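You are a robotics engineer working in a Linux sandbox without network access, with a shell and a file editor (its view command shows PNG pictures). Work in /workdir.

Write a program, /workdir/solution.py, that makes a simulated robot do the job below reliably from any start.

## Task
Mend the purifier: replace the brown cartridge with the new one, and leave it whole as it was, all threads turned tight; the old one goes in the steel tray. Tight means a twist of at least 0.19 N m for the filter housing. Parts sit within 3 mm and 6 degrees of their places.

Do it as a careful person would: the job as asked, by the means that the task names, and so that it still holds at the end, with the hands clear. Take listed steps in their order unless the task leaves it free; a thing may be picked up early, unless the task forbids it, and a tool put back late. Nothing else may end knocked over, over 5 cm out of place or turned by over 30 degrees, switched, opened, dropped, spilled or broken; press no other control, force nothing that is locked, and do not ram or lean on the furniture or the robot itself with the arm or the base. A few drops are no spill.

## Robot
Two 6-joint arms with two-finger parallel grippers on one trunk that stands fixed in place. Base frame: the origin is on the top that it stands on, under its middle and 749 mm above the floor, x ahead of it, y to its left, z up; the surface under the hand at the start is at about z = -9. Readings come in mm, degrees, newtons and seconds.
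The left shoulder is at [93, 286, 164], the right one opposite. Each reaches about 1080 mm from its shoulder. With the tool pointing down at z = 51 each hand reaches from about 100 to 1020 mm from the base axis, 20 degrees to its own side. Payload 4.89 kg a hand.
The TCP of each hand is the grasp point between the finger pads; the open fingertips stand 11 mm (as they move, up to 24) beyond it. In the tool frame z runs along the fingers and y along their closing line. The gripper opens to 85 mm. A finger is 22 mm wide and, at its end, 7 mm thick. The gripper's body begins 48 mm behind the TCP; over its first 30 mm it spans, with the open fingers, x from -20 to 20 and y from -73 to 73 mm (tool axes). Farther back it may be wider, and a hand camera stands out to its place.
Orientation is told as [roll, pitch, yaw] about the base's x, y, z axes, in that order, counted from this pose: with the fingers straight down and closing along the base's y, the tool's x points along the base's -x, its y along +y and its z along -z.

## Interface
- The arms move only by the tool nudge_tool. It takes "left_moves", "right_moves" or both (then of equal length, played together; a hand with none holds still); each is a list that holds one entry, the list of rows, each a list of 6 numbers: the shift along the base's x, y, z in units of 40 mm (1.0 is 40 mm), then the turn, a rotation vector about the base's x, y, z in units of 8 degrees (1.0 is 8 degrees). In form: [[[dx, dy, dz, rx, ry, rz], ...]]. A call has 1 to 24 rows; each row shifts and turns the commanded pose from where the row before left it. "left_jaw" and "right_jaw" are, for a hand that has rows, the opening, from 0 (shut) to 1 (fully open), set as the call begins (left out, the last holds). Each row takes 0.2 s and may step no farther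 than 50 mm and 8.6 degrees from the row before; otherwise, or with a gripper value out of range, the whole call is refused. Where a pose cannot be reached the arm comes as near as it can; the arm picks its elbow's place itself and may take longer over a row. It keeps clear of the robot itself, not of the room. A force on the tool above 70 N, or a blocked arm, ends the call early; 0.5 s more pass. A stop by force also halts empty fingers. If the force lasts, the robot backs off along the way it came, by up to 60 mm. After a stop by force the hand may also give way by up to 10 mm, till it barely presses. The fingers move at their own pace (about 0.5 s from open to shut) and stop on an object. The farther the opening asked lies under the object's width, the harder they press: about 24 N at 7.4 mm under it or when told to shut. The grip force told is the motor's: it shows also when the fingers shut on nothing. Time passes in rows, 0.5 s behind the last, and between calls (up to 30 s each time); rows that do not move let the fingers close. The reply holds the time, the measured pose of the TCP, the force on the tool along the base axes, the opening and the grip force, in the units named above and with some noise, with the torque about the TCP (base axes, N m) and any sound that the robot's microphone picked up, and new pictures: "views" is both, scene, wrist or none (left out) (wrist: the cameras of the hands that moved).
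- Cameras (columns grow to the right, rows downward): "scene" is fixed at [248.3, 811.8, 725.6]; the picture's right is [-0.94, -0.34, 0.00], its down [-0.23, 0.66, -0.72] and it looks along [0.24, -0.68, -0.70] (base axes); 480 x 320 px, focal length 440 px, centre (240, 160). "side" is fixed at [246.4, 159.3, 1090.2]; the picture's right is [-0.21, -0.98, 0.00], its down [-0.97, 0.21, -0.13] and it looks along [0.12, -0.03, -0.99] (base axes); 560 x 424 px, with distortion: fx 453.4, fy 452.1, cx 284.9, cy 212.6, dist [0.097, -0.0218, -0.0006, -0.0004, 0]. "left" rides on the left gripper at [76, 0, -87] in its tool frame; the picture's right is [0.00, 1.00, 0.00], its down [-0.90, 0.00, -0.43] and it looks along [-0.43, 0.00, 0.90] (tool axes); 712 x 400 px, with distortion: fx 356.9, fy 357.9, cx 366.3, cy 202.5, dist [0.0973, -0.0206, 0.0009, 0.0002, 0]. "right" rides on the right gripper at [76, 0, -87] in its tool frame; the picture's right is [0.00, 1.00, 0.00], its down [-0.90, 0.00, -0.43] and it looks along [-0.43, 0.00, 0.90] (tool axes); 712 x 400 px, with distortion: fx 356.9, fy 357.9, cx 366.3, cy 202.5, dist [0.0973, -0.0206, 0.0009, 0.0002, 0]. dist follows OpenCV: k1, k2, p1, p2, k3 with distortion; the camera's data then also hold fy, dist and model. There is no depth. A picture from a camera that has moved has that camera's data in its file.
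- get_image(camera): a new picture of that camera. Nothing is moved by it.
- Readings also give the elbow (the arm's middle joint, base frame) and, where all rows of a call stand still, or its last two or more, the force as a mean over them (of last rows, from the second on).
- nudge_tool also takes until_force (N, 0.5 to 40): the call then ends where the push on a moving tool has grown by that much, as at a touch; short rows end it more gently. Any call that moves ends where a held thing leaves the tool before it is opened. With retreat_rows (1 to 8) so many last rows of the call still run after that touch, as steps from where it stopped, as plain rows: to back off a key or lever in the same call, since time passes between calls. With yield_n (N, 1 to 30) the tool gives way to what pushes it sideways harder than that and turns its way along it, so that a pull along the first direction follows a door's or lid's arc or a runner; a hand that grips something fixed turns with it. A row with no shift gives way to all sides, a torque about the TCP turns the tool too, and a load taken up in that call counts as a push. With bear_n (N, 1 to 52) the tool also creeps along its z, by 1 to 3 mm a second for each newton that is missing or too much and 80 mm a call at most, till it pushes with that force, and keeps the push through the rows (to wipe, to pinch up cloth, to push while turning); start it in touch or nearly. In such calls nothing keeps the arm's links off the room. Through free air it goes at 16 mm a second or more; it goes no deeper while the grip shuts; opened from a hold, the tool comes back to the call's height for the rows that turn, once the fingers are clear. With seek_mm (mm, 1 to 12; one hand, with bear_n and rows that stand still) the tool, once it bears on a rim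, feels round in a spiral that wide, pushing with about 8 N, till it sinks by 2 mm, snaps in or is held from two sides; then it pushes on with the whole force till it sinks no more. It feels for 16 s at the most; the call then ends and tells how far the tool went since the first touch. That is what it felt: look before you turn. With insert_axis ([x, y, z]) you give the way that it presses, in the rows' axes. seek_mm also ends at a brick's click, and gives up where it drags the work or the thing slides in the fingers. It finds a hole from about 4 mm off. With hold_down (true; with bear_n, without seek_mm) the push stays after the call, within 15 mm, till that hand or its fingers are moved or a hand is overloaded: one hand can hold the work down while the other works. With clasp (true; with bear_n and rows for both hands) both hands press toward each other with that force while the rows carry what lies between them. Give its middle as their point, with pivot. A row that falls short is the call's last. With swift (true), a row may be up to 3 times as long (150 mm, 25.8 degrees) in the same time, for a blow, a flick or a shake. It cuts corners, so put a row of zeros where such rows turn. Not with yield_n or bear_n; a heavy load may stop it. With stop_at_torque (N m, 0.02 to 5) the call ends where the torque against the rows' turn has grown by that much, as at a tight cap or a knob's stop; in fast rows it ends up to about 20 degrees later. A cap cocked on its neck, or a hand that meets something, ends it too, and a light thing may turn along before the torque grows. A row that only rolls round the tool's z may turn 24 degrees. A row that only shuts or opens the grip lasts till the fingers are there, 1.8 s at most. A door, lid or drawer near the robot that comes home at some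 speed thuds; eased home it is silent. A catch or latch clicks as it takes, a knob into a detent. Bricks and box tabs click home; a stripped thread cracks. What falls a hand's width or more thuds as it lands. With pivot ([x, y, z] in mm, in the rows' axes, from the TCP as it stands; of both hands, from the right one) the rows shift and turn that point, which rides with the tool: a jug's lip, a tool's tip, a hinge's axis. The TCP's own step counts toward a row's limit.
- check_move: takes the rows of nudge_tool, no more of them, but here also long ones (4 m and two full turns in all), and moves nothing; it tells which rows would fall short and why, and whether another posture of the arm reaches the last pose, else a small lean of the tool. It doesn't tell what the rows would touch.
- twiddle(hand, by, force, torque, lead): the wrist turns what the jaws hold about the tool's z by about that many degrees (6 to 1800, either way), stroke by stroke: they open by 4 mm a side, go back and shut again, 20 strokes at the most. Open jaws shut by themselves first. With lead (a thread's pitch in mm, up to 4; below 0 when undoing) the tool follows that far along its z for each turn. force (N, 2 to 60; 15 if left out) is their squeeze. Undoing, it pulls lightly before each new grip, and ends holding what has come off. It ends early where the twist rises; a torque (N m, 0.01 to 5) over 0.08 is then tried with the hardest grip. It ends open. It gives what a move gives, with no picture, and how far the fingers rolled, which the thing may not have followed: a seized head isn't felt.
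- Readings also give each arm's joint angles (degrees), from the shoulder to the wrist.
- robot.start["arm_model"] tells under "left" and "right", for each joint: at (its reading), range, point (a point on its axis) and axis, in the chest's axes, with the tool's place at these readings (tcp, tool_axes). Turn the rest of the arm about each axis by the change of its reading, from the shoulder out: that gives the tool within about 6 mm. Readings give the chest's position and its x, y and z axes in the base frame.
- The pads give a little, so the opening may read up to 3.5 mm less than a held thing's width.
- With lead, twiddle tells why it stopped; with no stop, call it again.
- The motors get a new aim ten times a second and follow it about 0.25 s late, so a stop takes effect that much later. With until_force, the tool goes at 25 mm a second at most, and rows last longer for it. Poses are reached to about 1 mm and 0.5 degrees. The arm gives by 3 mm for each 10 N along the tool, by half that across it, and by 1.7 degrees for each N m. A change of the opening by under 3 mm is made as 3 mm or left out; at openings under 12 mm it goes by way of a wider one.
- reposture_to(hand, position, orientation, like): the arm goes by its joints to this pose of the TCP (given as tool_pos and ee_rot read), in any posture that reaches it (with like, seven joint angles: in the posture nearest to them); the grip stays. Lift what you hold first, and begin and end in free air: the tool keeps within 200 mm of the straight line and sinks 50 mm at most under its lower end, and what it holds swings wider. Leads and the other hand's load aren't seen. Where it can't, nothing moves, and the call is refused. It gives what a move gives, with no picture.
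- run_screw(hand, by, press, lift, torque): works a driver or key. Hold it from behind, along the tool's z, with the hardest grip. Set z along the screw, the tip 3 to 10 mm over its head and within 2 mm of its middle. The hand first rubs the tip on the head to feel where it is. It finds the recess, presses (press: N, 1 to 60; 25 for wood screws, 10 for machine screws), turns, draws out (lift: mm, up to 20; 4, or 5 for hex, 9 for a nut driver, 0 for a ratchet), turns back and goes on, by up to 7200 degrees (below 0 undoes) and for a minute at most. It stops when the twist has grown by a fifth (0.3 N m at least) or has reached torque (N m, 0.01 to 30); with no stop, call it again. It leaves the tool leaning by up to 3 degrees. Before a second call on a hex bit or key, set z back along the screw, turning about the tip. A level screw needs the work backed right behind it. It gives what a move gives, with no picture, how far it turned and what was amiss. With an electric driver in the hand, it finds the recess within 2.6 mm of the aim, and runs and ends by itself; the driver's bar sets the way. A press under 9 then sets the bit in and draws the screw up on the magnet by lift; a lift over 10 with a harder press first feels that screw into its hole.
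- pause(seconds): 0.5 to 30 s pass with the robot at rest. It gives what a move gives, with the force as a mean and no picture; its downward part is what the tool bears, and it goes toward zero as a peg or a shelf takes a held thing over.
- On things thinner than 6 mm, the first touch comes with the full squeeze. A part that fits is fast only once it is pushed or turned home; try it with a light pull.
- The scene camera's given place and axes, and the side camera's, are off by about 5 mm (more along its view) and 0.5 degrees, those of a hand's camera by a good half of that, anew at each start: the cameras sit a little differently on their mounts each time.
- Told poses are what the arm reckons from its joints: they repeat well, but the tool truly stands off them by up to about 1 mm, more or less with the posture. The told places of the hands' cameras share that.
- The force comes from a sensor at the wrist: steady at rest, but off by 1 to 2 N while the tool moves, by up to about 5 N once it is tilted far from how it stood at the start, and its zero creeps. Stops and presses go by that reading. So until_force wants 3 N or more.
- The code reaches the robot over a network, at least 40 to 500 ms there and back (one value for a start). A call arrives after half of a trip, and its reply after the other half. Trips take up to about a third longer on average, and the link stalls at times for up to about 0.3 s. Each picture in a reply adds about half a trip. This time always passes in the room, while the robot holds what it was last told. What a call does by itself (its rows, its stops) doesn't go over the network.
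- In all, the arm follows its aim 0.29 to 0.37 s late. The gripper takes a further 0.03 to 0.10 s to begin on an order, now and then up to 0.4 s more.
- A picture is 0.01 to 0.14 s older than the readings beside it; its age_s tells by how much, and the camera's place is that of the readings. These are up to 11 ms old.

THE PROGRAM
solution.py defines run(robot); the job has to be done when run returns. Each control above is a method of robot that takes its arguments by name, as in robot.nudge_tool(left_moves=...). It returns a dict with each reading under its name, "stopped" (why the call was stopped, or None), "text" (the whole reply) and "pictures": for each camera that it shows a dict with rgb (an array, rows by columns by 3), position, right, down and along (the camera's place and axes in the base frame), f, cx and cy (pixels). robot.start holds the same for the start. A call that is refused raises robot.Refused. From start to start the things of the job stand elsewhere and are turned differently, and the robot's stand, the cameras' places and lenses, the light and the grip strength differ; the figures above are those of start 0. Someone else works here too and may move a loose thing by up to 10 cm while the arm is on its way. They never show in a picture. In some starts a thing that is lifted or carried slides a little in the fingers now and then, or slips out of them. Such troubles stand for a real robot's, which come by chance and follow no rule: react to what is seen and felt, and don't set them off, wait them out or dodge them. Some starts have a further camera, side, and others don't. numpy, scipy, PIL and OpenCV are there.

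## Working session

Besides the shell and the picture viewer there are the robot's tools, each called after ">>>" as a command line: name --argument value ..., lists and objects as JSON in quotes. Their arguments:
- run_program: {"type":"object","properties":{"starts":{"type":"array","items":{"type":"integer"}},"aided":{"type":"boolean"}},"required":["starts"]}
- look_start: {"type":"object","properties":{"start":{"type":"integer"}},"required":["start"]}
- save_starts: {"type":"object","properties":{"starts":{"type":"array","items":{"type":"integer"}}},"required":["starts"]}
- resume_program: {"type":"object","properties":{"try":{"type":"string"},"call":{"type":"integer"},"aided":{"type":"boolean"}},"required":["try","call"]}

Start 0 reads:
clock: 0.0
left_tool_pos: [609.4, 416.4, 326.9]
left_ee_rot: [0.0, 0.0, 0.0]
left_wrist_force: [0.0, 0.0, 0.0]
left_wrist_torque: [0.0, 0.0, 0.0]
left_opening: 85.2
left_gripper_force: 0.1
left_joint angles: [-13.8, 5.5, 0.0, 87.1, 92.6, 90.0, -13.8]
left_elbow: [102.0, 422.9, 587.0]
right_tool_pos: [555.0, -81.7, 381.6]
right_ee_rot: [0.1, 0.0, 0.0]
right_wrist_force: [0.0, 0.0, 0.0]
right_wrist_torque: [0.0, 0.0, 0.0]
right_opening: 85.2
right_gripper_force: 0.0
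right_joint angles: [21.4, 12.9, 0.0, 70.5, 83.4, 89.9, 21.4]
right_elbow: [146.0, -379.0, 578.1]
chest position: [0.2, 0.1, 164.1]
chest axes: [[1.0, -0.0004, 0.0], [0.0004, 1.0, 0.0], [0.0, 0.0, 1.0]]
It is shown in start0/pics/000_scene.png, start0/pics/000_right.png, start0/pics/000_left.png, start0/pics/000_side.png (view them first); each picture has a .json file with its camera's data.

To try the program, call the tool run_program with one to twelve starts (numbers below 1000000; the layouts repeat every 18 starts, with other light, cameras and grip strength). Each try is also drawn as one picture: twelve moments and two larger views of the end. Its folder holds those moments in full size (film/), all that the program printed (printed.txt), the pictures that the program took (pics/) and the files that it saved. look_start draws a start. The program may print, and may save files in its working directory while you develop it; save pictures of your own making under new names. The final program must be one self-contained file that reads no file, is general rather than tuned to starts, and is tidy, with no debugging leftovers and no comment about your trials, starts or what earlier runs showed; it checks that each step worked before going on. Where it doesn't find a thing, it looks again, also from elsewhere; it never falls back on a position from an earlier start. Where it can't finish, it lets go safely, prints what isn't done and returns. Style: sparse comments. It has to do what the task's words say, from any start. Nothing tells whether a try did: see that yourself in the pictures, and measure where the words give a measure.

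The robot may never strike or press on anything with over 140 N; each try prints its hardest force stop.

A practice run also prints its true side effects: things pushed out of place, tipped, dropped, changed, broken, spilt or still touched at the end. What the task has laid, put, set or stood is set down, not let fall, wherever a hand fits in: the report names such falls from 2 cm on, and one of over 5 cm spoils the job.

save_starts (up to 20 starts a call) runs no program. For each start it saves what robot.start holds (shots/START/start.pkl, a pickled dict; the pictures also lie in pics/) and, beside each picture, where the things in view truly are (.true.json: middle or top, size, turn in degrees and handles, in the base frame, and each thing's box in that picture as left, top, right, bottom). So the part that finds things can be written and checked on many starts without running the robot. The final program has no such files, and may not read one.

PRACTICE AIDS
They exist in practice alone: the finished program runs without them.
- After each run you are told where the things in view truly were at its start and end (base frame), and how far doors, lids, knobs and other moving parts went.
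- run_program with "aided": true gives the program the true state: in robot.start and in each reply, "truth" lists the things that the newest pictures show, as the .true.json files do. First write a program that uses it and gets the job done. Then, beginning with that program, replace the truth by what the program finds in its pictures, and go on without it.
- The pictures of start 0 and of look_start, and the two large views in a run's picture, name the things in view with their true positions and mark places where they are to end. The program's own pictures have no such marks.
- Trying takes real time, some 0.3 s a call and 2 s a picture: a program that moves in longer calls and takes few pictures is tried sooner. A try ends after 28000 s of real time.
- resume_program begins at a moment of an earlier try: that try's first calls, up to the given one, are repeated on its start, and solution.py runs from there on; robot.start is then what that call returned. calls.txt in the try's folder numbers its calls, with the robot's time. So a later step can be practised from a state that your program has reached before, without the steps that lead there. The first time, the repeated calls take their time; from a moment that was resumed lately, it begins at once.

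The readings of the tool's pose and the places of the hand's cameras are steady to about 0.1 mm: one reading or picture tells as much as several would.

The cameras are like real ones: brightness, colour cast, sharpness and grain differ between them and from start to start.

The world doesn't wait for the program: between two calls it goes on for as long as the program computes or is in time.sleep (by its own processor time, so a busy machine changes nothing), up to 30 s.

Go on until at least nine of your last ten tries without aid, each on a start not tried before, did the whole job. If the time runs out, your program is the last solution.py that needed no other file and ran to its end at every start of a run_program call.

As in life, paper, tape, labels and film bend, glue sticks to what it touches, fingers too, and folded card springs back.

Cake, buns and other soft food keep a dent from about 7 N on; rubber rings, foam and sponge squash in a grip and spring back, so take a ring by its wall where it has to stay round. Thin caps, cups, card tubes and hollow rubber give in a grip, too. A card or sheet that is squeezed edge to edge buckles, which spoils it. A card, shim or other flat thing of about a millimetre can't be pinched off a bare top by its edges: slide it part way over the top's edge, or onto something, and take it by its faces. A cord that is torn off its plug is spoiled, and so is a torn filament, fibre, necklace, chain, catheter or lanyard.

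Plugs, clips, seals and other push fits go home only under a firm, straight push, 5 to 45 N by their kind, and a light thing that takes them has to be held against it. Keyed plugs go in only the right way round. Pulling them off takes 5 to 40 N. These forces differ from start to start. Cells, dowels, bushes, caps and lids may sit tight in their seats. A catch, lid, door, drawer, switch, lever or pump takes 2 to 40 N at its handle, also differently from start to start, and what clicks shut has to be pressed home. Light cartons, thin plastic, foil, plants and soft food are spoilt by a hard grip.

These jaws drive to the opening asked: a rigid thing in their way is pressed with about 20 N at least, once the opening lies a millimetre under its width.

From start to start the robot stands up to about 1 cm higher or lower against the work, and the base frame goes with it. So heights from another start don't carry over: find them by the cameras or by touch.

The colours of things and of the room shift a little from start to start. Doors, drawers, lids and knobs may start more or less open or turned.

```bash
cd /workdir && ls -laR . | head -50 && cat start0/pics/*.json
```

```text
.:
total 16
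drwxr-xr-x  4 agent agent 4096 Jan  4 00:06 .
drwxr-xr-x 22 root  root  4096 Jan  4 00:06 ..
drwxr-xr-x  2 agent agent 4096 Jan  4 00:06 pics
drwxr-xr-x  3 agent agent 4096 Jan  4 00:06 start0

./pics:
total 8
drwxr-xr-x 2 agent agent 4096 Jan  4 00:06 .
drwxr-xr-x 4 agent agent 4096 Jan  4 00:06 ..

./start0:
total 12
drwxr-xr-x 3 agent agent 4096 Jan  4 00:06 .
drwxr-xr-x 4 agent agent 4096 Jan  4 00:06 ..
drwxr-xr-x 2 agent agent 4096 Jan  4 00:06 pics

./start0/pics:
total 1312
drwxr-xr-x 2 agent agent   4096 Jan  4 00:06 .
drwxr-xr-x 3 agent agent   4096 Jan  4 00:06 ..
-rw-r--r-- 1 agent agent    270 Jan  1  1970 000_left.json
-rw-r--r-- 1 agent agent 317834 Jan  1  1970 000_left.png
-rw-r--r-- 1 agent agent    268 Jan  1  1970 000_right.json
-rw-r--r-- 1 agent agent 422225 Jan  1  1970 000_right.png
-rw-r--r-- 1 agent agent    196 Jan  1  1970 000_scene.json
-rw-r--r-- 1 agent agent 266614 Jan  1  1970 000_scene.png
-rw-r--r-- 1 agent agent    275 Jan  1  1970 000_side.json
-rw-r--r-- 1 agent agent 302070 Jan  1  1970 000_side.png
{"position": [533.1, 415.6, 414.2], "right": [-0.0014, 1.0, 0.0007], "down": [0.9031, 0.0009, 0.4293], "along": [0.4293, 0.0012, -0.9031], "f": 356.9, "cx": 366.3, "cy": 202.5, "fy": 357.9, "dist": [0.0973, -0.0206, 0.0009, 0.0002, 0], "model": "radial", "age_s": 0.115}{"position": [478.0, -81.8, 467.9], "right": [-0.0016, 1.0, 0.0017], "down": [0.903, 0.0007, 0.4297], "along": [0.4297, 0.0022, -0.903], "f": 356.9, "cx": 366.3, "cy": 202.5, "fy": 357.9, "dist": [0.0973, -0.0206, 0.0009, 0.0002, 0], "model": "radial", "age_s": 0.119}{"position": [248.3, 811.8, 725.6], "right": [-0.9418, -0.3361, 0.0], "down": [-0.2338, 0.6551, -0.7184], "along": [0.2415, -0.6766, -0.6956], "f": 439.6, "cx": 240.0, "cy": 160.0, "age_s": 0.123}{"position":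 [246.4, 159.3, 1090.2], "right": [-0.2091, -0.9779, 0.0], "down": [-0.9701, 0.2075, -0.1263], "along": [0.1235, -0.0264, -0.992], "f": 453.4, "cx": 284.9, "cy": 212.6, "fy": 452.1, "dist": [0.097, -0.0218, -0.0006, -0.0004, 0], "model": "radial", "age_s": 0.129}
```

View /workdir/start0/pics/000_scene.png

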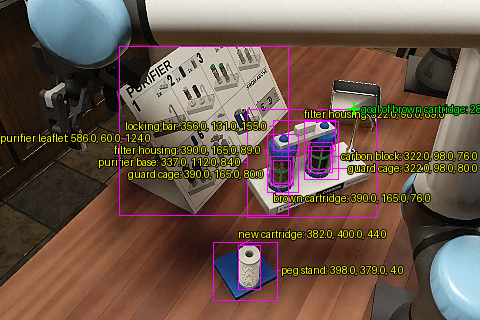

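View /workdir/start0/pics/000_right.png

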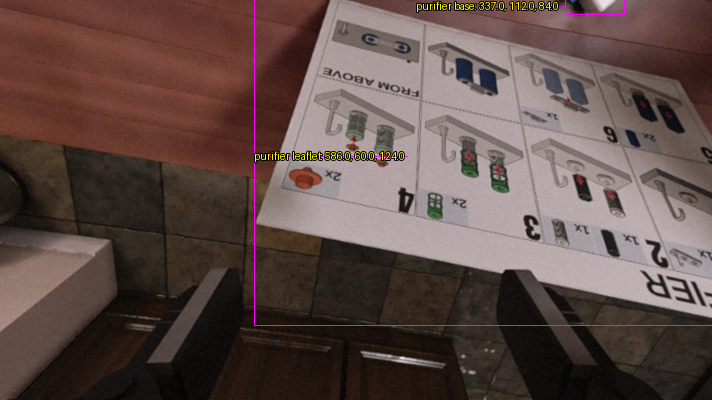

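View /workdir/start0/pics/000_left.png

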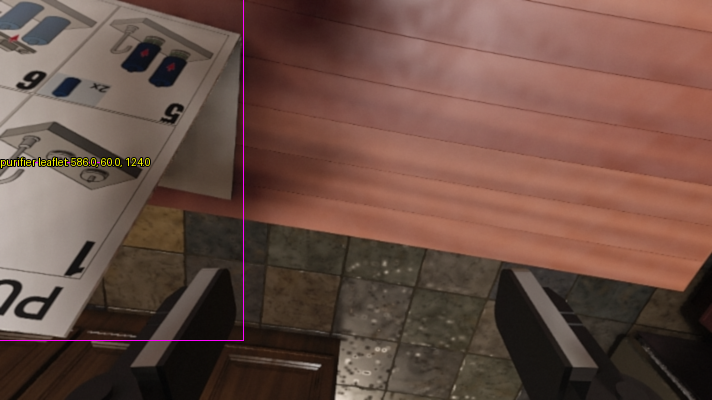

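View /workdir/start0/pics/000_side.png

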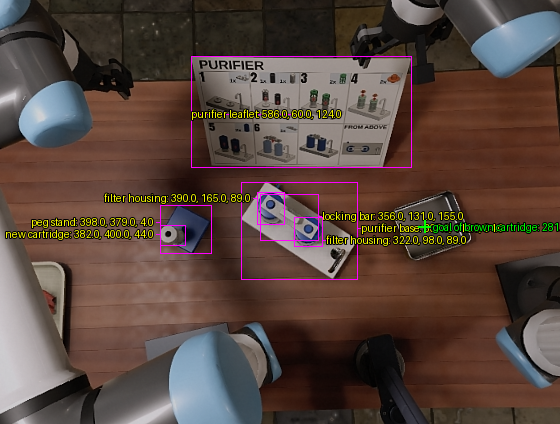

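>>> save_starts --starts '[0,1,2,3,4,5,6,7,8,9,10,11,12,13,14,15,16,17]'

```text
shots/0: start.pkl, pics/000_scene.true.json, pics/000_right.true.json, pics/000_left.true.json, pics/000_side.true.json
shots/1: start.pkl, pics/000_scene.true.json, pics/000_right.true.json, pics/000_left.true.json, pics/000_side.true.json
shots/2: start.pkl, pics/000_scene.true.json, pics/000_right.true.json, pics/000_left.true.json, pics/000_side.true.json
shots/3: start.pkl, pics/000_scene.true.json, pics/000_right.true.json, pics/000_left.true.json, pics/000_side.true.json
shots/4: start.pkl, pics/000_scene.true.json, pics/000_right.true.json, pics/000_left.true.json, pics/000_side.true.json
shots/5: start.pkl, pics/000_scene.true.json, pics/000_right.true.json, pics/000_left.true.json, pics/000_side.true.json
shots/6: start.pkl, pics/000_scene.true.json, pics/000_right.true.json, pics/000_left.true.json, pics/000_side.true.json
shots/7: start.pkl, pics/000_scene.true.json, pics/000_right.true.json, pics/000_left.true.json, pics/000_side.true.json
shots/8: start.pkl, pics/000_scene.true.json, pics/000_right.true.json, pics/000_left.true.json, pics/000_side.true.json
shots/9: start.pkl, pics/000_scene.true.json, pics/000_right.true.json, pics/000_left.true.json, pics/000_side.true.json
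shots/10: start.pkl, pics/000_scene.true.json, pics/000_right.true.json, pics/000_left.true.json, pics/000_side.true.json
shots/11: start.pkl, pics/000_scene.true.json, pics/000_right.true.json, pics/000_left.true.json, pics/000_side.true.json
shots/12: start.pkl, pics/000_scene.true.json, pics/000_right.true.json, pics/000_left.true.json, pics/000_side.true.json
shots/13: start.pkl, pics/000_scene.true.json, pics/000_right.true.json, pics/000_left.true.json, pics/000_side.true.json
shots/14: start.pkl, pics/000_scene.true.json, pics/000_right.true.json, pics/000_left.true.json, pics/000_side.true.json
shots/15: start.pkl, pics/000_scene.true.json, pics/000_right.true.json, pics/000_left.true.json, pics/000_side.true.json
shots/16: start.pkl, pics/000_scene.true.json, pics/000_right.true.json, pics/000_left.true.json, pics/000_side.true.json
shots/17: start.pkl, pics/000_scene.true.json, pics/000_right.true.json, pics/000_left.true.json, pics/000_side.true.json
```

```bash
cd /workdir && ls shots/0 shots/0/pics; cat shots/0/pics/000_scene.true.json; echo; cat shots/0/pics/000_side.true.json; python3 -c "
import pickle
s=pickle.load(open('shots/0/start.pkl','rb'))
for k,v in s.items():
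    if k=='pictures':
        for c,p in v.items(): print(c,{a:(b.shape if a=='rgb' else b) for a,b in p.items()})
    else: print(k,v)
"; nproc; free -g; python3 -c "import cv2,scipy,numpy,sys;print(cv2.__version__,scipy.__version__,numpy.__version__,sys.version)"; pip list 2>/dev/null
```

```text
shots/0:
pics
start.pkl

shots/0/pics:
000_left.json
000_left.png
000_left.true.json
000_right.json
000_right.png
000_right.true.json
000_scene.json
000_scene.png
000_scene.true.json
000_side.json
000_side.png
000_side.true.json
{"time_s": 0.0, "things": [{"name": "purifier base", "centre": [337.0, 112.0, 84.0], "size": [260.0, 110.0, 186.0], "yaw": -135.0, "tilt": 0, "foot_top_z": [-9.0, 177.0], "box": [247, 109, 376, 217]}, {"name": "new cartridge", "centre": [382.0, 400.0, 44.0], "size": [38.0, 38.0, 83.0], "yaw": 5.0, "tilt": 0, "foot_top_z": [3.0, 86.0], "box": [238, 245, 260, 289]}, {"name": "carbon block", "centre": [322.0, 98.0, 76.0], "size": [38.0, 38.0, 83.0], "yaw": -135.0, "tilt": 0, "foot_top_z": [34.0, 117.0], "box": [311, 146, 330, 169]}, {"name": "guard cage", "centre": [390.0, 165.0, 80.0], "size": [46.0, 46.0, 81.0], "yaw": -135.0, "tilt": 0, "foot_top_z": [39.0, 120.0], "box": [270, 156, 293, 185]}, {"name": "guard cage", "centre": [322.0, 98.0, 80.0], "size": [46.0, 46.0, 81.0], "yaw": -135.0, "tilt": 0, "foot_top_z": [39.0, 120.0], "box": [308, 142, 332, 172]}, {"name": "locking bar", "centre": [356.0, 131.0, 155.0], "size": [128.0, 30.0, 32.0], "yaw": -135.0, "tilt": 0, "foot_top_z": [139.0, 171.0], "box": [273, 120, 335, 150]}, {"name": "filter housing", "centre": [390.0, 165.0, 89.0], "size": [56.0, 56.0, 133.0], "yaw": -135.0, "tilt": 0, "foot_top_z": [23.0, 156.0], "box": [267, 134, 298, 192]}, {"name": "filter housing", "centre": [322.0, 98.0, 89.0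], "size": [56.0, 56.0, 133.0], "yaw": -135.0, "tilt": 0, "foot_top_z": [23.0, 156.0], "box": [304, 121, 338, 179]}, {"name": "brown cartridge", "centre": [390.0, 165.0, 76.0], "size": [38.0, 38.0, 83.0], "yaw": -135.0, "tilt": 0, "foot_top_z": [34.0, 117.0], "box": [273, 160, 290, 183]}, {"name": "scrap", "top": [281.0, -192.0, -5.0], "size": [144.0, 124.0], "yaw": -83.0}, {"name": "purifier leaflet", "centre": [586.0, 60.0, 124.0], "size": [420.0, 193.0, 265.0], "yaw": -103.0, "tilt": 0, "foot_top_z": [-9.0, 256.0], "box": [119, 46, 288, 215]}, {"name": "peg stand", "centre": [398.0, 379.0, 4.0], "size": [90.0, 90.0, 26.0], "yaw": -130.0, "tilt": 0, "foot_top_z": [-9.0, 17.0], "box": [213, 242, 277, 300]}]}
{"time_s": 0.0, "things": [{"name": "purifier base", "centre": [337.0, 112.0, 84.0], "size": [260.0, 110.0, 186.0], "yaw": -135.0, "tilt": 0, "foot_top_z": [-9.0, 177.0], "box": [241, 182, 357, 279]}, {"name": "new cartridge", "centre": [382.0, 400.0, 44.0], "size": [38.0, 38.0, 83.0], "yaw": 5.0, "tilt": 0, "foot_top_z": [3.0, 86.0], "box": [160, 225, 185, 245]}, {"name": "carbon block", "centre": [322.0, 98.0, 76.0], "size": [38.0, 38.0, 83.0], "yaw": -135.0, "tilt": 0, "foot_top_z": [34.0, 117.0]}, {"name": "guard cage", "centre": [390.0, 165.0, 80.0], "size": [46.0, 46.0, 81.0], "yaw": -135.0, "tilt": 0, "foot_top_z": [39.0, 120.0]}, {"name": "guard cage", "centre": [322.0, 98.0, 80.0], "size": [46.0, 46.0, 81.0], "yaw": -135.0, "tilt": 0, "foot_top_z": [39.0, 120.0]}, {"name": "locking bar", "centre": [356.0, 131.0, 155.0], "size": [128.0, 30.0, 32.0], "yaw": -135.0, "tilt": 0, "foot_top_z": [139.0, 171.0], "box": [260, 194, 318, 240]}, {"name": "filter housing", "centre": [390.0, 165.0, 89.0], "size": [56.0, 56.0, 133.0], "yaw": -135.0, "tilt": 0, "foot_top_z":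 [23.0, 156.0], "box": [257, 192, 284, 224]}, {"name": "filter housing", "centre": [322.0, 98.0, 89.0], "size": [56.0, 56.0, 133.0], "yaw": -135.0, "tilt": 0, "foot_top_z": [23.0, 156.0], "box": [294, 217, 322, 246]}, {"name": "brown cartridge", "centre": [390.0, 165.0, 76.0], "size": [38.0, 38.0, 83.0], "yaw": -135.0, "tilt": 0, "foot_top_z": [34.0, 117.0]}, {"name": "scrap", "top": [281.0, -192.0, -5.0], "size": [144.0, 124.0], "yaw": -83.0}, {"name": "purifier leaflet", "centre": [586.0, 60.0, 124.0], "size": [420.0, 193.0, 265.0], "yaw": -103.0, "tilt": 0, "foot_top_z": [-9.0, 256.0], "box": [191, 56, 411, 167]}, {"name": "peg stand", "centre": [398.0, 379.0, 4.0], "size": [90.0, 90.0, 26.0], "yaw": -130.0, "tilt": 0, "foot_top_z": [-9.0, 17.0], "box": [160, 205, 211, 253]}]}stopped None
text clock: 0.0
left_tool_pos: [609.4, 416.4, 326.9]
left_ee_rot: [0.0, 0.0, 0.0]
left_wrist_force: [0.0, 0.0, 0.0]
left_wrist_torque: [0.0, 0.0, 0.0]
left_opening: 85.2
left_gripper_force: 0.1
left_joint angles: [-13.8, 5.5, 0.0, 87.1, 92.6, 90.0, -13.8]
left_elbow: [102.0, 422.9, 587.0]
right_tool_pos: [555.0, -81.7, 381.6]
right_ee_rot: [0.1, 0.0, 0.0]
right_wrist_force: [0.0, 0.0, 0.0]
right_wrist_torque: [0.0, 0.0, 0.0]
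right_opening: 85.2
right_gripper_force: 0.0
right_joint angles: [21.4, 12.9, 0.0, 70.5, 83.4, 89.9, 21.4]
right_elbow: [146.0, -379.0, 578.1]
chest position: [0.2, 0.1, 164.1]
chest axes: [[1.0, -0.0004, 0.0], [0.0004, 1.0, 0.0], [0.0, 0.0, 1.0]]
clock 0.0
left_tool_pos [609.4, 416.4, 326.9]
left_ee_rot [0.0, 0.0, 0.0]
left_wrist_force [0.0, 0.0, 0.0]
left_wrist_torque [0.0, 0.0, 0.0]
left_opening 85.2
left_gripper_force 0.1
left_joint angles [-13.8, 5.5, 0.0, 87.1, 92.6, 90.0, -13.8]
left_elbow [102.0, 422.9, 587.0]
right_tool_pos [555.0, -81.7, 381.6]
right_ee_rot [0.1, 0.0, 0.0]
right_wrist_force [0.0, 0.0, 0.0]
right_wrist_torque [0.0, 0.0, 0.0]
right_opening 85.2
right_gripper_force 0.0
right_joint angles [21.4, 12.9, 0.0, 70.5, 83.4, 89.9, 21.4]
right_elbow [146.0, -379.0, 578.1]
chest position [0.2, 0.1, 164.1]
chest axes [[1.0, -0.0004, 0.0], [0.0004, 1.0, 0.0], [0.0, 0.0, 1.0]]
scene {'position': array([248.3, 811.8, 725.6]), 'right': array([-0.9418, -0.3361,  0.    ]), 'down': array([-0.2338,  0.6551, -0.7184]), 'along': array([ 0.2415, -0.6766, -0.6956]), 'f': 439.6, 'cx': 240.0, 'cy': 160.0, 'age_s': 0.123, 'rgb': (320, 480, 3)}
right {'position': array([478. , -81.8, 467.9]), 'right': array([-0.0016,  1.    ,  0.0017]), 'down': array([9.030e-01, 7.000e-04, 4.297e-01]), 'along': array([ 0.4297,  0.0022, -0.903 ]), 'f': 356.9, 'cx': 366.3, 'cy': 202.5, 'fy': 357.9, 'dist': array([ 0.0973, -0.0206,  0.0009,  0.0002,  0.    ]), 'model': 'radial', 'age_s': 0.119, 'rgb': (400, 712, 3)}
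left {'position': array([533.1, 415.6, 414.2]), 'right': array([-1.4e-03,  1.0e+00,  7.0e-04]), 'down': array([9.031e-01, 9.000e-04, 4.293e-01]), 'along': array([ 0.4293,  0.0012, -0.9031]), 'f': 356.9, 'cx': 366.3, 'cy': 202.5, 'fy': 357.9, 'dist': array([ 0.0973, -0.0206,  0.0009,  0.0002,  0.    ]), 'model': 'radial', 'age_s': 0.115, 'rgb': (400, 712, 3)}
side {'position': array([ 246.4,  159.3, 1090.2]), 'right': array([-0.2091, -0.9779,  0.    ]), 'down': array([-0.9701,  0.2075, -0.1263]), 'along': array([ 0.1235, -0.0264, -0.992 ]), 'f': 453.4, 'cx': 284.9, 'cy': 212.6, 'fy': 452.1, 'dist': array([ 0.097 , -0.0218, -0.0006, -0.0004,  0.    ]), 'model': 'radial', 'age_s': 0.129, 'rgb': (424, 560, 3)}
arm_model {'left': {'at': [-13.75, 5.54, 0.0, 87.08, 92.63, 90.0, -13.78], 'range': [[-170.0, 170.0], [-95.0, 112.0], [0.0, 0.0], [2.0, 164.0], [-66.0, 273.0], [-170.0, 170.0], [-175.0, 175.0]], 'point': [[60.0, 420.0, 0.0], [92.8, 286.0, 0.0], [92.8, 286.0, 0.0], [101.5, 423.0, 423.1], [481.9, 516.0, 405.1], [512.0, 392.7, 405.1], [609.2, 416.5, 305.1]], 'axis': [[0.0, 0.0, -1.0], [-0.2377, 0.9713, 0.0], [0.0, 0.0, 0.0], [-0.2377, 0.9713, 0.0], [0.2377, -0.9713, 0.0], [0.9713, 0.2377, 0.0002], [-0.0002, -0.0001, 1.0]], 'slides': [False, False, False, False, False, False, False], 'tcp': [609.2, 416.5, 163.1], 'tool_axes': [[-1.0, 0.0005, -0.0002], [0.0005, 1.0, 0.0001], [0.0002, 0.0001, -1.0]]}, 'right': {'at': [21.42, 12.89, 0.0, 70.46, 83.41, 89.95, 21.44], 'range': [[-170.0, 170.0], [-95.0, 112.0], [0.0, 0.0], [2.0, 164.0], [-66.0, 273.0], [-170.0, 170.0], [-175.0, 175.0]], 'point': [[60.0, -420.0, 0.0], [9.6, -291.5, 0.0], [9.6, -291.5, 0.0], [145.7, -378.9, 414.3], [508.1, -236.7, 459.8], [461.8, -118.5, 459.8], [554.9, -81.8, 359.9]], 'axis': [[0.0, 0.0, 1.0], [-0.3652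, 0.9309, 0.0], [0.0, 0.0, 0.0], [-0.3652, 0.9309, 0.0], [0.3652, -0.9309, 0.0], [-0.9309, -0.3652, -0.0012], [0.0008, 0.0013, -1.0]], 'slides': [False, False, False, False, False, False, False], 'tcp': [555.1, -81.6, 217.8], 'tool_axes': [[-1.0, 0.0004, -0.0008], [0.0004, 1.0, 0.0013], [0.0008, 0.0013, -1.0]]}}
2
               total        used        free      shared  buff/cache   available
Mem:               3           0           3           0           0           3
Swap:              0           0           0
4.12.0 1.16.1 2.3.5 3.13.15 (main, Aug  5 2026, 12:25:43) [GCC 15.3.0]
```

```bash
cd /workdir && python3 -c "
import pickle,json,glob
import numpy as np, cv2
ims=[];ims2=[]
for i in range(18):
    s=pickle.load(open(f'shots/{i}/start.pkl','rb'))
    print(i,list(s['pictures']),s['left_tool_pos'],s['right_tool_pos'],s['left_ee_rot'], s['pictures']['scene']['position'],s['pictures']['scene']['f'],s['pictures'].get('side',{}).get('position'), s['pictures']['left']['f'],s['pictures']['left']['rgb'].shape)
    T={}
    for f in glob.glob(f'shots/{i}/pics/*.true.json'):
        for t in json.load(open(f))['things']:
            T[(t['name'],tuple(t.get('centre',t.get('top'))))]=t
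    for k in sorted(T): 
        t=T[k]; print('    ',k,t['size'],t['yaw'],t.get('foot_top_z'),{a:b for a,b in t.items() if a not in ('name','centre','top','size','yaw','foot_top_z','box','tilt')})
    ims.append(s['pictures']['scene']['rgb'])
    ims2.append(cv2.resize(s['pictures']['side']['rgb'],(560,424)) if 'side' in s['pictures'] else np.zeros((424,560,3),np.uint8))
for k in range(2):
  cv2.imwrite(f'/tmp/scene{k}.png',np.vstack([np.hstack(ims[k*9+j*3:k*9+j*3+3]) for j in range(3)])[:,:,::-1])
  cv2.imwrite(f'/tmp/side{k}.png',np.vstack([np.hstack(ims2[k*9+j*3:k*9+j*3+3]) for j in range(3)])[:,:,::-1])
"
```

```text
0 ['scene', 'right', 'left', 'side'] [609.4, 416.4, 326.9] [555.0, -81.7, 381.6] [0.0, 0.0, 0.0] [248.3 811.8 725.6] 439.6 [ 246.4  159.3 1090.2] 356.9 (400, 712, 3)
     ('brown cartridge', (390.0, 165.0, 76.0)) [38.0, 38.0, 83.0] -135.0 [34.0, 117.0] {}
     ('carbon block', (322.0, 98.0, 76.0)) [38.0, 38.0, 83.0] -135.0 [34.0, 117.0] {}
     ('filter housing', (322.0, 98.0, 89.0)) [56.0, 56.0, 133.0] -135.0 [23.0, 156.0] {}
     ('filter housing', (390.0, 165.0, 89.0)) [56.0, 56.0, 133.0] -135.0 [23.0, 156.0] {}
     ('guard cage', (322.0, 98.0, 80.0)) [46.0, 46.0, 81.0] -135.0 [39.0, 120.0] {}
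     ('guard cage', (390.0, 165.0, 80.0)) [46.0, 46.0, 81.0] -135.0 [39.0, 120.0] {}
     ('locking bar', (356.0, 131.0, 155.0)) [128.0, 30.0, 32.0] -135.0 [139.0, 171.0] {}
     ('new cartridge', (382.0, 400.0, 44.0)) [38.0, 38.0, 83.0] 5.0 [3.0, 86.0] {}
     ('peg stand', (398.0, 379.0, 4.0)) [90.0, 90.0, 26.0] -130.0 [-9.0, 17.0] {}
     ('purifier base', (337.0, 112.0, 84.0)) [260.0, 110.0, 186.0] -135.0 [-9.0, 177.0] {}
     ('purifier leaflet', (586.0, 60.0, 124.0)) [420.0, 193.0, 265.0] -103.0 [-9.0, 256.0] {}
     ('scrap', (281.0, -192.0, -5.0)) [144.0, 124.0] -83.0 None {}
1 ['scene', 'right', 'left', 'side'] [533.6, 590.6, 327.6] [557.3, -64.4, 339.7] [0.1, -0.1, -0.1] [902.5 237.6 973.3] 401.1 [ 139.9 -812.   507. ] 356.9 (400, 712, 3)
     ('brown cartridge', (235.0, 189.0, 75.0)) [38.0, 38.0, 83.0] -90.0 [34.0, 117.0] {}
     ('carbon block', (236.0, 94.0, 75.0)) [38.0, 38.0, 83.0] -90.0 [34.0, 117.0] {}
     ('filter housing', (235.0, 189.0, 89.0)) [56.0, 56.0, 133.0] -90.0 [22.0, 155.0] {}
     ('filter housing', (236.0, 94.0, 89.0)) [56.0, 56.0, 133.0] -90.0 [22.0, 155.0] {}
     ('guard cage', (235.0, 189.0, 79.0)) [46.0, 46.0, 81.0] -90.0 [39.0, 120.0] {}
     ('guard cage', (236.0, 94.0, 79.0)) [46.0, 46.0, 81.0] -90.0 [39.0, 120.0] {}
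     ('locking bar', (236.0, 142.0, 154.0)) [128.0, 30.0, 32.0] -90.0 [138.0, 170.0] {}
     ('new cartridge', (298.0, 413.0, 9.0)) [38.0, 38.0, 83.0] 128.0 [-15.0, 32.0] {}
     ('purifier base', (236.0, 114.0, 83.0)) [260.0, 110.0, 186.0] -90.0 [-10.0, 176.0] {}
     ('purifier leaflet', (493.0, 6.0, 123.0)) [420.0, 193.0, 265.0] -80.0 [-10.0, 256.0] {}
     ('scrap', (312.0, -238.0, -6.0)) [144.0, 124.0] -78.0 None {}
2 ['scene', 'right', 'left', 'side'] [456.6, 397.0, 392.5] [556.2, -75.1, 384.4] [-0.1, 0.1, -0.1] [ -75.2 -286.6  882.1] 439.6 [ 280.9  242.6 1038.8] 356.9 (400, 712, 3)
     ('brown cartridge', (227.0, 176.0, 75.0)) [38.0, 38.0, 83.0] -55.0 [34.0, 117.0] {}
     ('carbon block', (282.0, 98.0, 75.0)) [38.0, 38.0, 83.0] -55.0 [34.0, 117.0] {}
     ('filter housing', (227.0, 176.0, 88.0)) [56.0, 56.0, 133.0] -55.0 [22.0, 155.0] {}
     ('filter housing', (282.0, 98.0, 88.0)) [56.0, 56.0, 133.0] -55.0 [22.0, 155.0] {}
     ('guard cage', (227.0, 176.0, 79.0)) [46.0, 46.0, 81.0] -55.0 [39.0, 120.0] {}
     ('guard cage', (282.0, 98.0, 79.0)) [46.0, 46.0, 81.0] -55.0 [39.0, 120.0] {}
     ('locking bar', (255.0, 137.0, 154.0)) [128.0, 30.0, 32.0] -55.0 [138.0, 170.0] {}
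     ('new cartridge', (371.0, 389.0, 44.0)) [38.0, 38.0, 83.0] 109.0 [2.0, 85.0] {}
     ('peg stand', (336.0, 398.0, 3.0)) [90.0, 90.0, 26.0] -76.0 [-10.0, 16.0] {}
     ('purifier base', (271.0, 115.0, 83.0)) [260.0, 110.0, 186.0] -55.0 [-10.0, 176.0] {}
     ('purifier leaflet', (571.0, 52.0, 123.0)) [420.0, 193.0, 265.0] -95.0 [-10.0, 255.0] {}
     ('scrap', (347.0, -154.0, -6.0)) [144.0, 124.0] -66.0 None {}
     ('steel tray', (347.0, -154.0, 10.0)) [150.0, 130.0, 40.0] -66.0 [-10.0, 30.0] {}
3 ['scene', 'right', 'left', 'side'] [311.9, 784.5, 345.6] [653.4, -281.6, 270.9] [0.0, 0.0, 0.0] [1096.   703.8  725.6] 305.1 [ -30.4  156.9 1216.7] 356.9 (400, 712, 3)
     ('brown cartridge', (290.0, 260.0, 77.0)) [38.0, 38.0, 83.0] -99.0 [36.0, 119.0] {}
     ('carbon block', (276.0, 166.0, 77.0)) [38.0, 38.0, 83.0] -99.0 [36.0, 119.0] {}
     ('filter housing', (276.0, 166.0, 90.0)) [56.0, 56.0, 133.0] -99.0 [24.0, 157.0] {}
     ('filter housing', (290.0, 260.0, 90.0)) [56.0, 56.0, 133.0] -99.0 [24.0, 157.0] {}
     ('guard cage', (276.0, 166.0, 81.0)) [46.0, 46.0, 81.0] -99.0 [41.0, 122.0] {}
     ('guard cage', (290.0, 260.0, 81.0)) [46.0, 46.0, 81.0] -99.0 [41.0, 122.0] {}
     ('locking bar', (283.0, 213.0, 156.0)) [128.0, 30.0, 32.0] -99.0 [140.0, 172.0] {}
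     ('new cartridge', (358.0, 367.0, 10.0)) [38.0, 38.0, 83.0] 42.0 [-13.0, 34.0] {}
     ('purifier base', (279.0, 186.0, 85.0)) [260.0, 110.0, 186.0] -99.0 [-8.0, 178.0] {}
     ('scrap', (398.0, -145.0, -4.0)) [144.0, 124.0] -119.0 None {}Traceback (most recent call last):
  File "<string>", line 13, in <module>
    t=T[k]; print('    ',k,t['size'],t['yaw'],t.get('foot_top_z'),{a:b for a,b in t.items() if a not in ('name','centre','top','size','yaw','foot_top_z','box','tilt')})
                           ~^^^^^^^^
KeyError: 'size'
```

```bash
cd /workdir && cat > /tmp/ov.py <<'E'
import pickle,json,glob
import numpy as np, cv2
ims=[];ims2=[]
for i in range(18):
    s=pickle.load(open(f'shots/{i}/start.pkl','rb'))
    print(i,s['left_tool_pos'],s['right_tool_pos'], 'scene',s['pictures']['scene']['position'],s['pictures']['scene']['f'],'side',s['pictures'].get('side',{}).get('position'))
    T={}
    for f in glob.glob(f'shots/{i}/pics/*.true.json'):
        for t in json.load(open(f))['things']:
            T[(t['name'],tuple(t.get('centre',t.get('top',()))))]=t
    for k in sorted(T): 
        t=T[k]
        if k[0] in ('guard cage','filter housing','locking bar'): continue
        print('    ',k[0],*k[1],'yaw',t.get('yaw'),'tilt',t.get('tilt'),t.get('foot_top_z'),{a:b for a,b in t.items() if a not in ('name','centre','top','size','yaw','foot_top_z','box','tilt')} or '', t.get('size') if i<1 or k[0] not in ('brown cartridge','carbon block','new cartridge','purifier base','purifier leaflet','scrap') else '')
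    ims.append(s['pictures']['scene']['rgb'])
    ims2.append(cv2.resize(s['pictures']['side']['rgb'],(560,424)) if 'side' in s['pictures'] else np.zeros((424,560,3),np.uint8))
for k in range(2):
  cv2.imwrite(f'/tmp/scene{k}.png',np.vstack([np.hstack(ims[k*9+j*3:k*9+j*3+3]) for j in range(3)])[:,:,::-1])
  cv2.imwrite(f'/tmp/side{k}.png',np.vstack([np.hstack(ims2[k*9+j*3:k*9+j*3+3]) for j in range(3)])[:,:,::-1])
E
python3 /tmp/ov.py | tail -n +25
```

```text
3 [311.9, 784.5, 345.6] [653.4, -281.6, 270.9] scene [1096.   703.8  725.6] 305.1 side [ -30.4  156.9 1216.7]
     brown cartridge 290.0 260.0 77.0 yaw -99.0 tilt 0 [36.0, 119.0]  
     carbon block 276.0 166.0 77.0 yaw -99.0 tilt 0 [36.0, 119.0]  
     new cartridge 358.0 367.0 10.0 yaw 42.0 tilt 90 [-13.0, 34.0]  
     purifier base 279.0 186.0 85.0 yaw -99.0 tilt 0 [-8.0, 178.0]  
     scrap 398.0 -145.0 -4.0 yaw -119.0 tilt None None  
     small red t-shirt 42.0 841.0 31.0 yaw None tilt None None {'corners': [[135.0, 907.0, -3.0], [-14.0, 941.0, -2.0], [-39.0, 804.0, -2.0], [114.0, 749.0, 7.0]], 'top_z': 114.0, 'own_corners': [[-3.0, 829.0, -1.0], [39.0, 829.0, -3.0], [98.0, 777.0, -3.0], [8.0, 939.0, -3.0]], 'lies_open': 0.2, 'neck': [93.0, 863.0, 3.0]} None
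     steel tray 398.0 -145.0 12.0 yaw -119.0 tilt 0 [-8.0, 32.0]  [150.0, 130.0, 40.0]
     wash tray 45.0 848.0 8.0 yaw -82.0 tilt 0 [-8.0, 24.0]  [265.0, 265.0, 32.0]
4 [597.1, 253.1, 318.4] [522.3, -202.9, 387.3] scene [-92.5  21.8 847.1] 192.1 side [1188.4 -295.  1066.6]
     brown cartridge 349.0 81.0 80.0 yaw -115.0 tilt 0 [38.0, 121.0]  
     carbon block 309.0 -5.0 80.0 yaw -115.0 tilt 0 [38.0, 121.0]  
     new cartridge 268.0 454.0 14.0 yaw -18.0 tilt 90 [-13.0, 40.0]  
     peg stand 356.0 292.0 8.0 yaw -114.0 tilt 0 [-5.0, 21.0]  [90.0, 90.0, 26.0]
     purifier base 318.0 13.0 87.0 yaw -115.0 tilt 0 [-5.0, 180.0]  
     purifier leaflet 553.0 -55.0 127.0 yaw -86.0 tilt 0 [-5.0, 260.0]  
     scrap 251.0 -293.0 -1.0 yaw -119.0 tilt None None  
5 [666.1, 444.3, 299.6] [556.1, -72.0, 352.5] scene [-314.2 -159.7  882.3] 365.7 side [ 415.8 -194.8 1101.2]
     brown cartridge 252.0 157.0 76.0 yaw -89.0 tilt 0 [34.0, 117.0]  
     carbon block 254.0 62.0 76.0 yaw -89.0 tilt 0 [34.0, 117.0]  
     new cartridge 358.0 315.0 44.0 yaw 160.0 tilt 0 [3.0, 86.0]  
     peg stand 388.0 351.0 4.0 yaw -86.0 tilt 0 [-9.0, 17.0]  [90.0, 90.0, 26.0]
     purifier base 254.0 82.0 83.0 yaw -89.0 tilt 0 [-9.0, 176.0]  
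     purifier leaflet 543.0 48.0 123.0 yaw -114.0 tilt 0 [-9.0, 256.0]  
     scrap 217.0 -210.0 -5.0 yaw -74.0 tilt None None  
6 [490.8, 272.4, 378.2] [532.8, -175.0, 358.9] scene [-96.  -17.4 842.4] 195.5 side [829.1 219.6 803.3]
     brown cartridge 288.0 92.0 84.0 yaw -102.0 tilt 0 [43.0, 126.0]  
     carbon block 267.0 0.0 84.0 yaw -102.0 tilt 0 [43.0, 126.0]  
     new cartridge 198.0 248.0 18.0 yaw 131.0 tilt 90 [-5.0, 41.0]  
     peg stand 309.0 315.0 12.0 yaw -112.0 tilt 0 [-1.0, 25.0]  [90.0, 90.0, 26.0]
     purifier base 271.0 19.0 92.0 yaw -102.0 tilt 0 [-1.0, 185.0]  
     purifier leaflet 480.0 -138.0 132.0 yaw -87.0 tilt 0 [-1.0, 265.0]  
     scrap 174.0 -256.0 3.0 yaw -118.0 tilt None None  
7 [514.5, 355.2, 336.5] [544.9, -133.8, 333.3] scene [718.1 380.3 926.6] 439.6 side [-8.8500e+01 -5.0000e-01  1.0372e+03]
     brown cartridge 224.0 121.0 82.0 yaw -69.0 tilt 0 [41.0, 124.0]  
     carbon block 258.0 33.0 82.0 yaw -69.0 tilt 0 [41.0, 124.0]  
     new cartridge 188.0 467.0 15.0 yaw 19.0 tilt 90 [-11.0, 42.0]  
     purifier base 251.0 51.0 90.0 yaw -69.0 tilt 0 [-3.0, 183.0]  
     purifier leaflet 492.0 202.0 130.0 yaw -76.0 tilt 0 [-3.0, 262.0]  
     scrap 256.0 -213.0 1.0 yaw -42.0 tilt None None  
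     steel tray 256.0 -213.0 17.0 yaw -42.0 tilt 0 [-3.0, 37.0]  [150.0, 130.0, 40.0]
8 [538.8, 555.6, 386.1] [388.9, -1.1, 349.2] scene [ 918.3 -348.2 1268.1] 439.6 side [-199.8 -138.3  985.2]
     brown cartridge 404.0 200.0 85.0 yaw -139.0 tilt 0 [44.0, 127.0]  
     carbon block 332.0 138.0 85.0 yaw -139.0 tilt 0 [44.0, 127.0]  
     new cartridge 534.0 291.0 18.0 yaw -108.0 tilt 90 [-5.0, 42.0]  
     peg stand 449.0 346.0 13.0 yaw -109.0 tilt 0 [0.0, 26.0]  [90.0, 90.0, 26.0]
     purifier base 347.0 151.0 93.0 yaw -139.0 tilt 0 [0.0, 186.0]  
     purifier leaflet 558.0 -8.0 133.0 yaw -106.0 tilt 0 [0.0, 265.0]  
     scrap 250.0 -223.0 4.0 yaw -69.0 tilt None None  
     steel tray 250.0 -223.0 20.0 yaw -69.0 tilt 0 [0.0, 40.0]  [150.0, 130.0, 40.0]
9 [574.8, 523.8, 375.2] [471.6, -54.2, 398.7] scene [-99.8   1.3 837.2] 223.2 side [1438.2  151.1 1494.2]
     brown cartridge 259.0 155.0 84.0 yaw -127.0 tilt 0 [43.0, 126.0]  
     carbon block 202.0 78.0 84.0 yaw -127.0 tilt 0 [43.0, 126.0]  
     new cartridge 259.0 297.0 18.0 yaw -58.0 tilt 90 [-5.0, 42.0]  
     purifier base 214.0 94.0 92.0 yaw -127.0 tilt 0 [-1.0, 185.0]  
     purifier leaflet 540.0 176.0 132.0 yaw -83.0 tilt 0 [-1.0, 265.0]  
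     scrap 301.0 -197.0 3.0 yaw -76.0 tilt None None  
     steel tray 301.0 -197.0 19.0 yaw -76.0 tilt 0 [-1.0, 39.0]  [150.0, 130.0, 40.0]
10 [487.8, 350.5, 376.4] [472.1, -52.6, 379.9] scene [912.7 428.9 712.2] 384.8 side [   5.4  -47.  1023.8]
     brown cartridge 297.0 167.0 85.0 yaw -74.0 tilt 0 [43.0, 126.0]  
     carbon block 324.0 76.0 85.0 yaw -74.0 tilt 0 [43.0, 126.0]  
     new cartridge 354.0 390.0 53.0 yaw -123.0 tilt 0 [12.0, 95.0]  
     peg stand 312.0 423.0 13.0 yaw -82.0 tilt 0 [0.0, 26.0]  [90.0, 90.0, 26.0]
     purifier base 318.0 95.0 93.0 yaw -74.0 tilt 0 [0.0, 185.0]  
     purifier leaflet 591.0 186.0 132.0 yaw -88.0 tilt 0 [0.0, 265.0]  
     scrap 387.0 -152.0 4.0 yaw -81.0 tilt None None  
     steel tray 387.0 -152.0 20.0 yaw -81.0 tilt 0 [0.0, 40.0]  [150.0, 130.0, 40.0]
11 [501.4, 444.7, 342.2] [472.8, -46.0, 392.6] scene [892.7 -24.9 826.2] 402.6 side [-196.9   87.9 1409.6]
     brown cartridge 261.0 168.0 80.0 yaw -127.0 tilt 0 [38.0, 121.0]  
     carbon block 204.0 92.0 80.0 yaw -127.0 tilt 0 [38.0, 121.0]  
     new cartridge 381.0 482.0 14.0 yaw -33.0 tilt 90 [-11.0, 39.0]  
     peg stand 288.0 405.0 8.0 yaw -121.0 tilt 0 [-5.0, 21.0]  [90.0, 90.0, 26.0]
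     purifier base 216.0 108.0 88.0 yaw -127.0 tilt 0 [-5.0, 180.0]  
     purifier leaflet 513.0 44.0 127.0 yaw -85.0 tilt 0 [-5.0, 260.0]  
     scrap 278.0 -211.0 -1.0 yaw -99.0 tilt None None  
12 [490.0, 382.5, 361.6] [557.8, -60.9, 334.8] scene [1262.1  685.3 1313.5] 439.6 side [  72.1  183.  1015.8]
     brown cartridge 265.0 186.0 79.0 yaw -81.0 tilt 0 [37.0, 120.0]  
     carbon block 281.0 92.0 79.0 yaw -81.0 tilt 0 [37.0, 120.0]  
     new cartridge 381.0 368.0 47.0 yaw -162.0 tilt 0 [6.0, 89.0]  
     peg stand 360.0 328.0 7.0 yaw -99.0 tilt 0 [-6.0, 20.0]  [90.0, 90.0, 26.0]
     purifier base 277.0 112.0 87.0 yaw -81.0 tilt 0 [-6.0, 180.0]  
     purifier leaflet 587.0 67.0 127.0 yaw -84.0 tilt 0 [-6.0, 259.0]  
     scrap 362.0 -151.0 -2.0 yaw -73.0 tilt None None  
     steel tray 362.0 -151.0 14.0 yaw -73.0 tilt 0 [-6.0, 34.0]  [150.0, 130.0, 40.0]
13 [462.5, 106.7, 399.3] [530.1, -434.9, 369.9] scene [ 120.5 1009.2  830.8] 439.6 side [ 452.5 -203.9 1095.5]
     brown cartridge 273.0 28.0 84.0 yaw -137.0 tilt 0 [43.0, 126.0]  
     carbon block 203.0 -36.0 84.0 yaw -137.0 tilt 0 [43.0, 126.0]  
     new cartridge 383.0 255.0 53.0 yaw -110.0 tilt 0 [11.0, 94.0]  
     peg stand 391.0 284.0 12.0 yaw -91.0 tilt 0 [-1.0, 25.0]  [90.0, 90.0, 26.0]
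     purifier base 218.0 -23.0 92.0 yaw -137.0 tilt 0 [-1.0, 185.0]  
     purifier leaflet 526.0 -123.0 132.0 yaw -104.0 tilt 0 [-1.0, 265.0]  
     scrap 245.0 -358.0 3.0 yaw -138.0 tilt None None  
14 [522.2, 289.9, 322.8] [460.6, -114.8, 390.6] scene [  67.9 1408.  1094.7] 439.6 side [ 158.4   96.3 1064.9]
     brown cartridge 362.0 117.0 83.0 yaw -134.0 tilt 0 [41.0, 124.0]  
     carbon block 297.0 49.0 83.0 yaw -134.0 tilt 0 [41.0, 124.0]  
     new cartridge 468.0 353.0 16.0 yaw -126.0 tilt 90 [-7.0, 39.0]  
     peg stand 348.0 393.0 11.0 yaw -127.0 tilt 0 [-2.0, 24.0]  [90.0, 90.0, 26.0]
     purifier base 311.0 63.0 91.0 yaw -134.0 tilt 0 [-2.0, 183.0]  
     purifier leaflet 552.0 27.0 130.0 yaw -104.0 tilt 0 [-2.0, 263.0]  
     scrap 263.0 -206.0 2.0 yaw -103.0 tilt None None  
     steel tray 263.0 -206.0 18.0 yaw -103.0 tilt 0 [-2.0, 38.0]  [150.0, 130.0, 40.0]
15 [532.4, 176.9, 346.0] [512.9, -228.1, 369.4] scene [204.2 632.3 740.1] 439.6 side [ -29.2  259.2 1335.5]
     brown cartridge 362.0 69.0 84.0 yaw -151.0 tilt 0 [43.0, 126.0]  
     carbon block 279.0 23.0 84.0 yaw -151.0 tilt 0 [43.0, 126.0]  
     new cartridge 403.0 270.0 53.0 yaw -4.0 tilt 0 [11.0, 94.0]  
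     peg stand 440.0 259.0 12.0 yaw -78.0 tilt 0 [-1.0, 25.0]  [90.0, 90.0, 26.0]
     purifier base 297.0 32.0 92.0 yaw -151.0 tilt 0 [-1.0, 185.0]  
     purifier leaflet 549.0 -43.0 132.0 yaw -104.0 tilt 0 [-1.0, 265.0]  
     scrap 184.0 -267.0 3.0 yaw -69.0 tilt None None  
16 [382.8, 410.1, 393.3] [465.5, 92.3, 329.6] scene [ 763.5 1157.6 1307.5] 439.6 side [-105.4 -107.2 1348.1]
     brown cartridge 230.0 257.0 76.0 yaw -52.0 tilt 0 [34.0, 117.0]  
     carbon block 289.0 183.0 76.0 yaw -52.0 tilt 0 [34.0, 117.0]  
     new cartridge 356.0 434.0 44.0 yaw 161.0 tilt 0 [3.0, 86.0]  
     peg stand 312.0 420.0 4.0 yaw -104.0 tilt 0 [-9.0, 17.0]  [90.0, 90.0, 26.0]
     purifier base 276.0 199.0 83.0 yaw -52.0 tilt 0 [-9.0, 176.0]  
     purifier leaflet 536.0 83.0 123.0 yaw -84.0 tilt 0 [-9.0, 256.0]  
     scrap 269.0 -185.0 -5.0 yaw -89.0 tilt None None  
17 [284.1, 380.7, 348.4] [474.8, 6.1, 295.1] scene [736.  712.3 753.2] 439.6 side [  44.2 -103.8 1036.9]
     brown cartridge 252.0 283.0 79.0 yaw -80.0 tilt 0 [38.0, 121.0]  
     carbon block 268.0 190.0 79.0 yaw -80.0 tilt 0 [38.0, 121.0]  
     new cartridge 215.0 534.0 13.0 yaw -125.0 tilt 90 [-11.0, 36.0]  
     peg stand 321.0 447.0 7.0 yaw -88.0 tilt 0 [-6.0, 20.0]  [90.0, 90.0, 26.0]
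     purifier base 264.0 209.0 87.0 yaw -80.0 tilt 0 [-6.0, 180.0]  
     purifier leaflet 586.0 74.0 127.0 yaw -81.0 tilt 0 [-6.0, 260.0]  
     scrap 286.0 -119.0 -2.0 yaw -119.0 tilt None None  
     steel tray 286.0 -119.0 14.0 yaw -119.0 tilt 0 [-6.0, 34.0]  [150.0, 130.0, 40.0]
```

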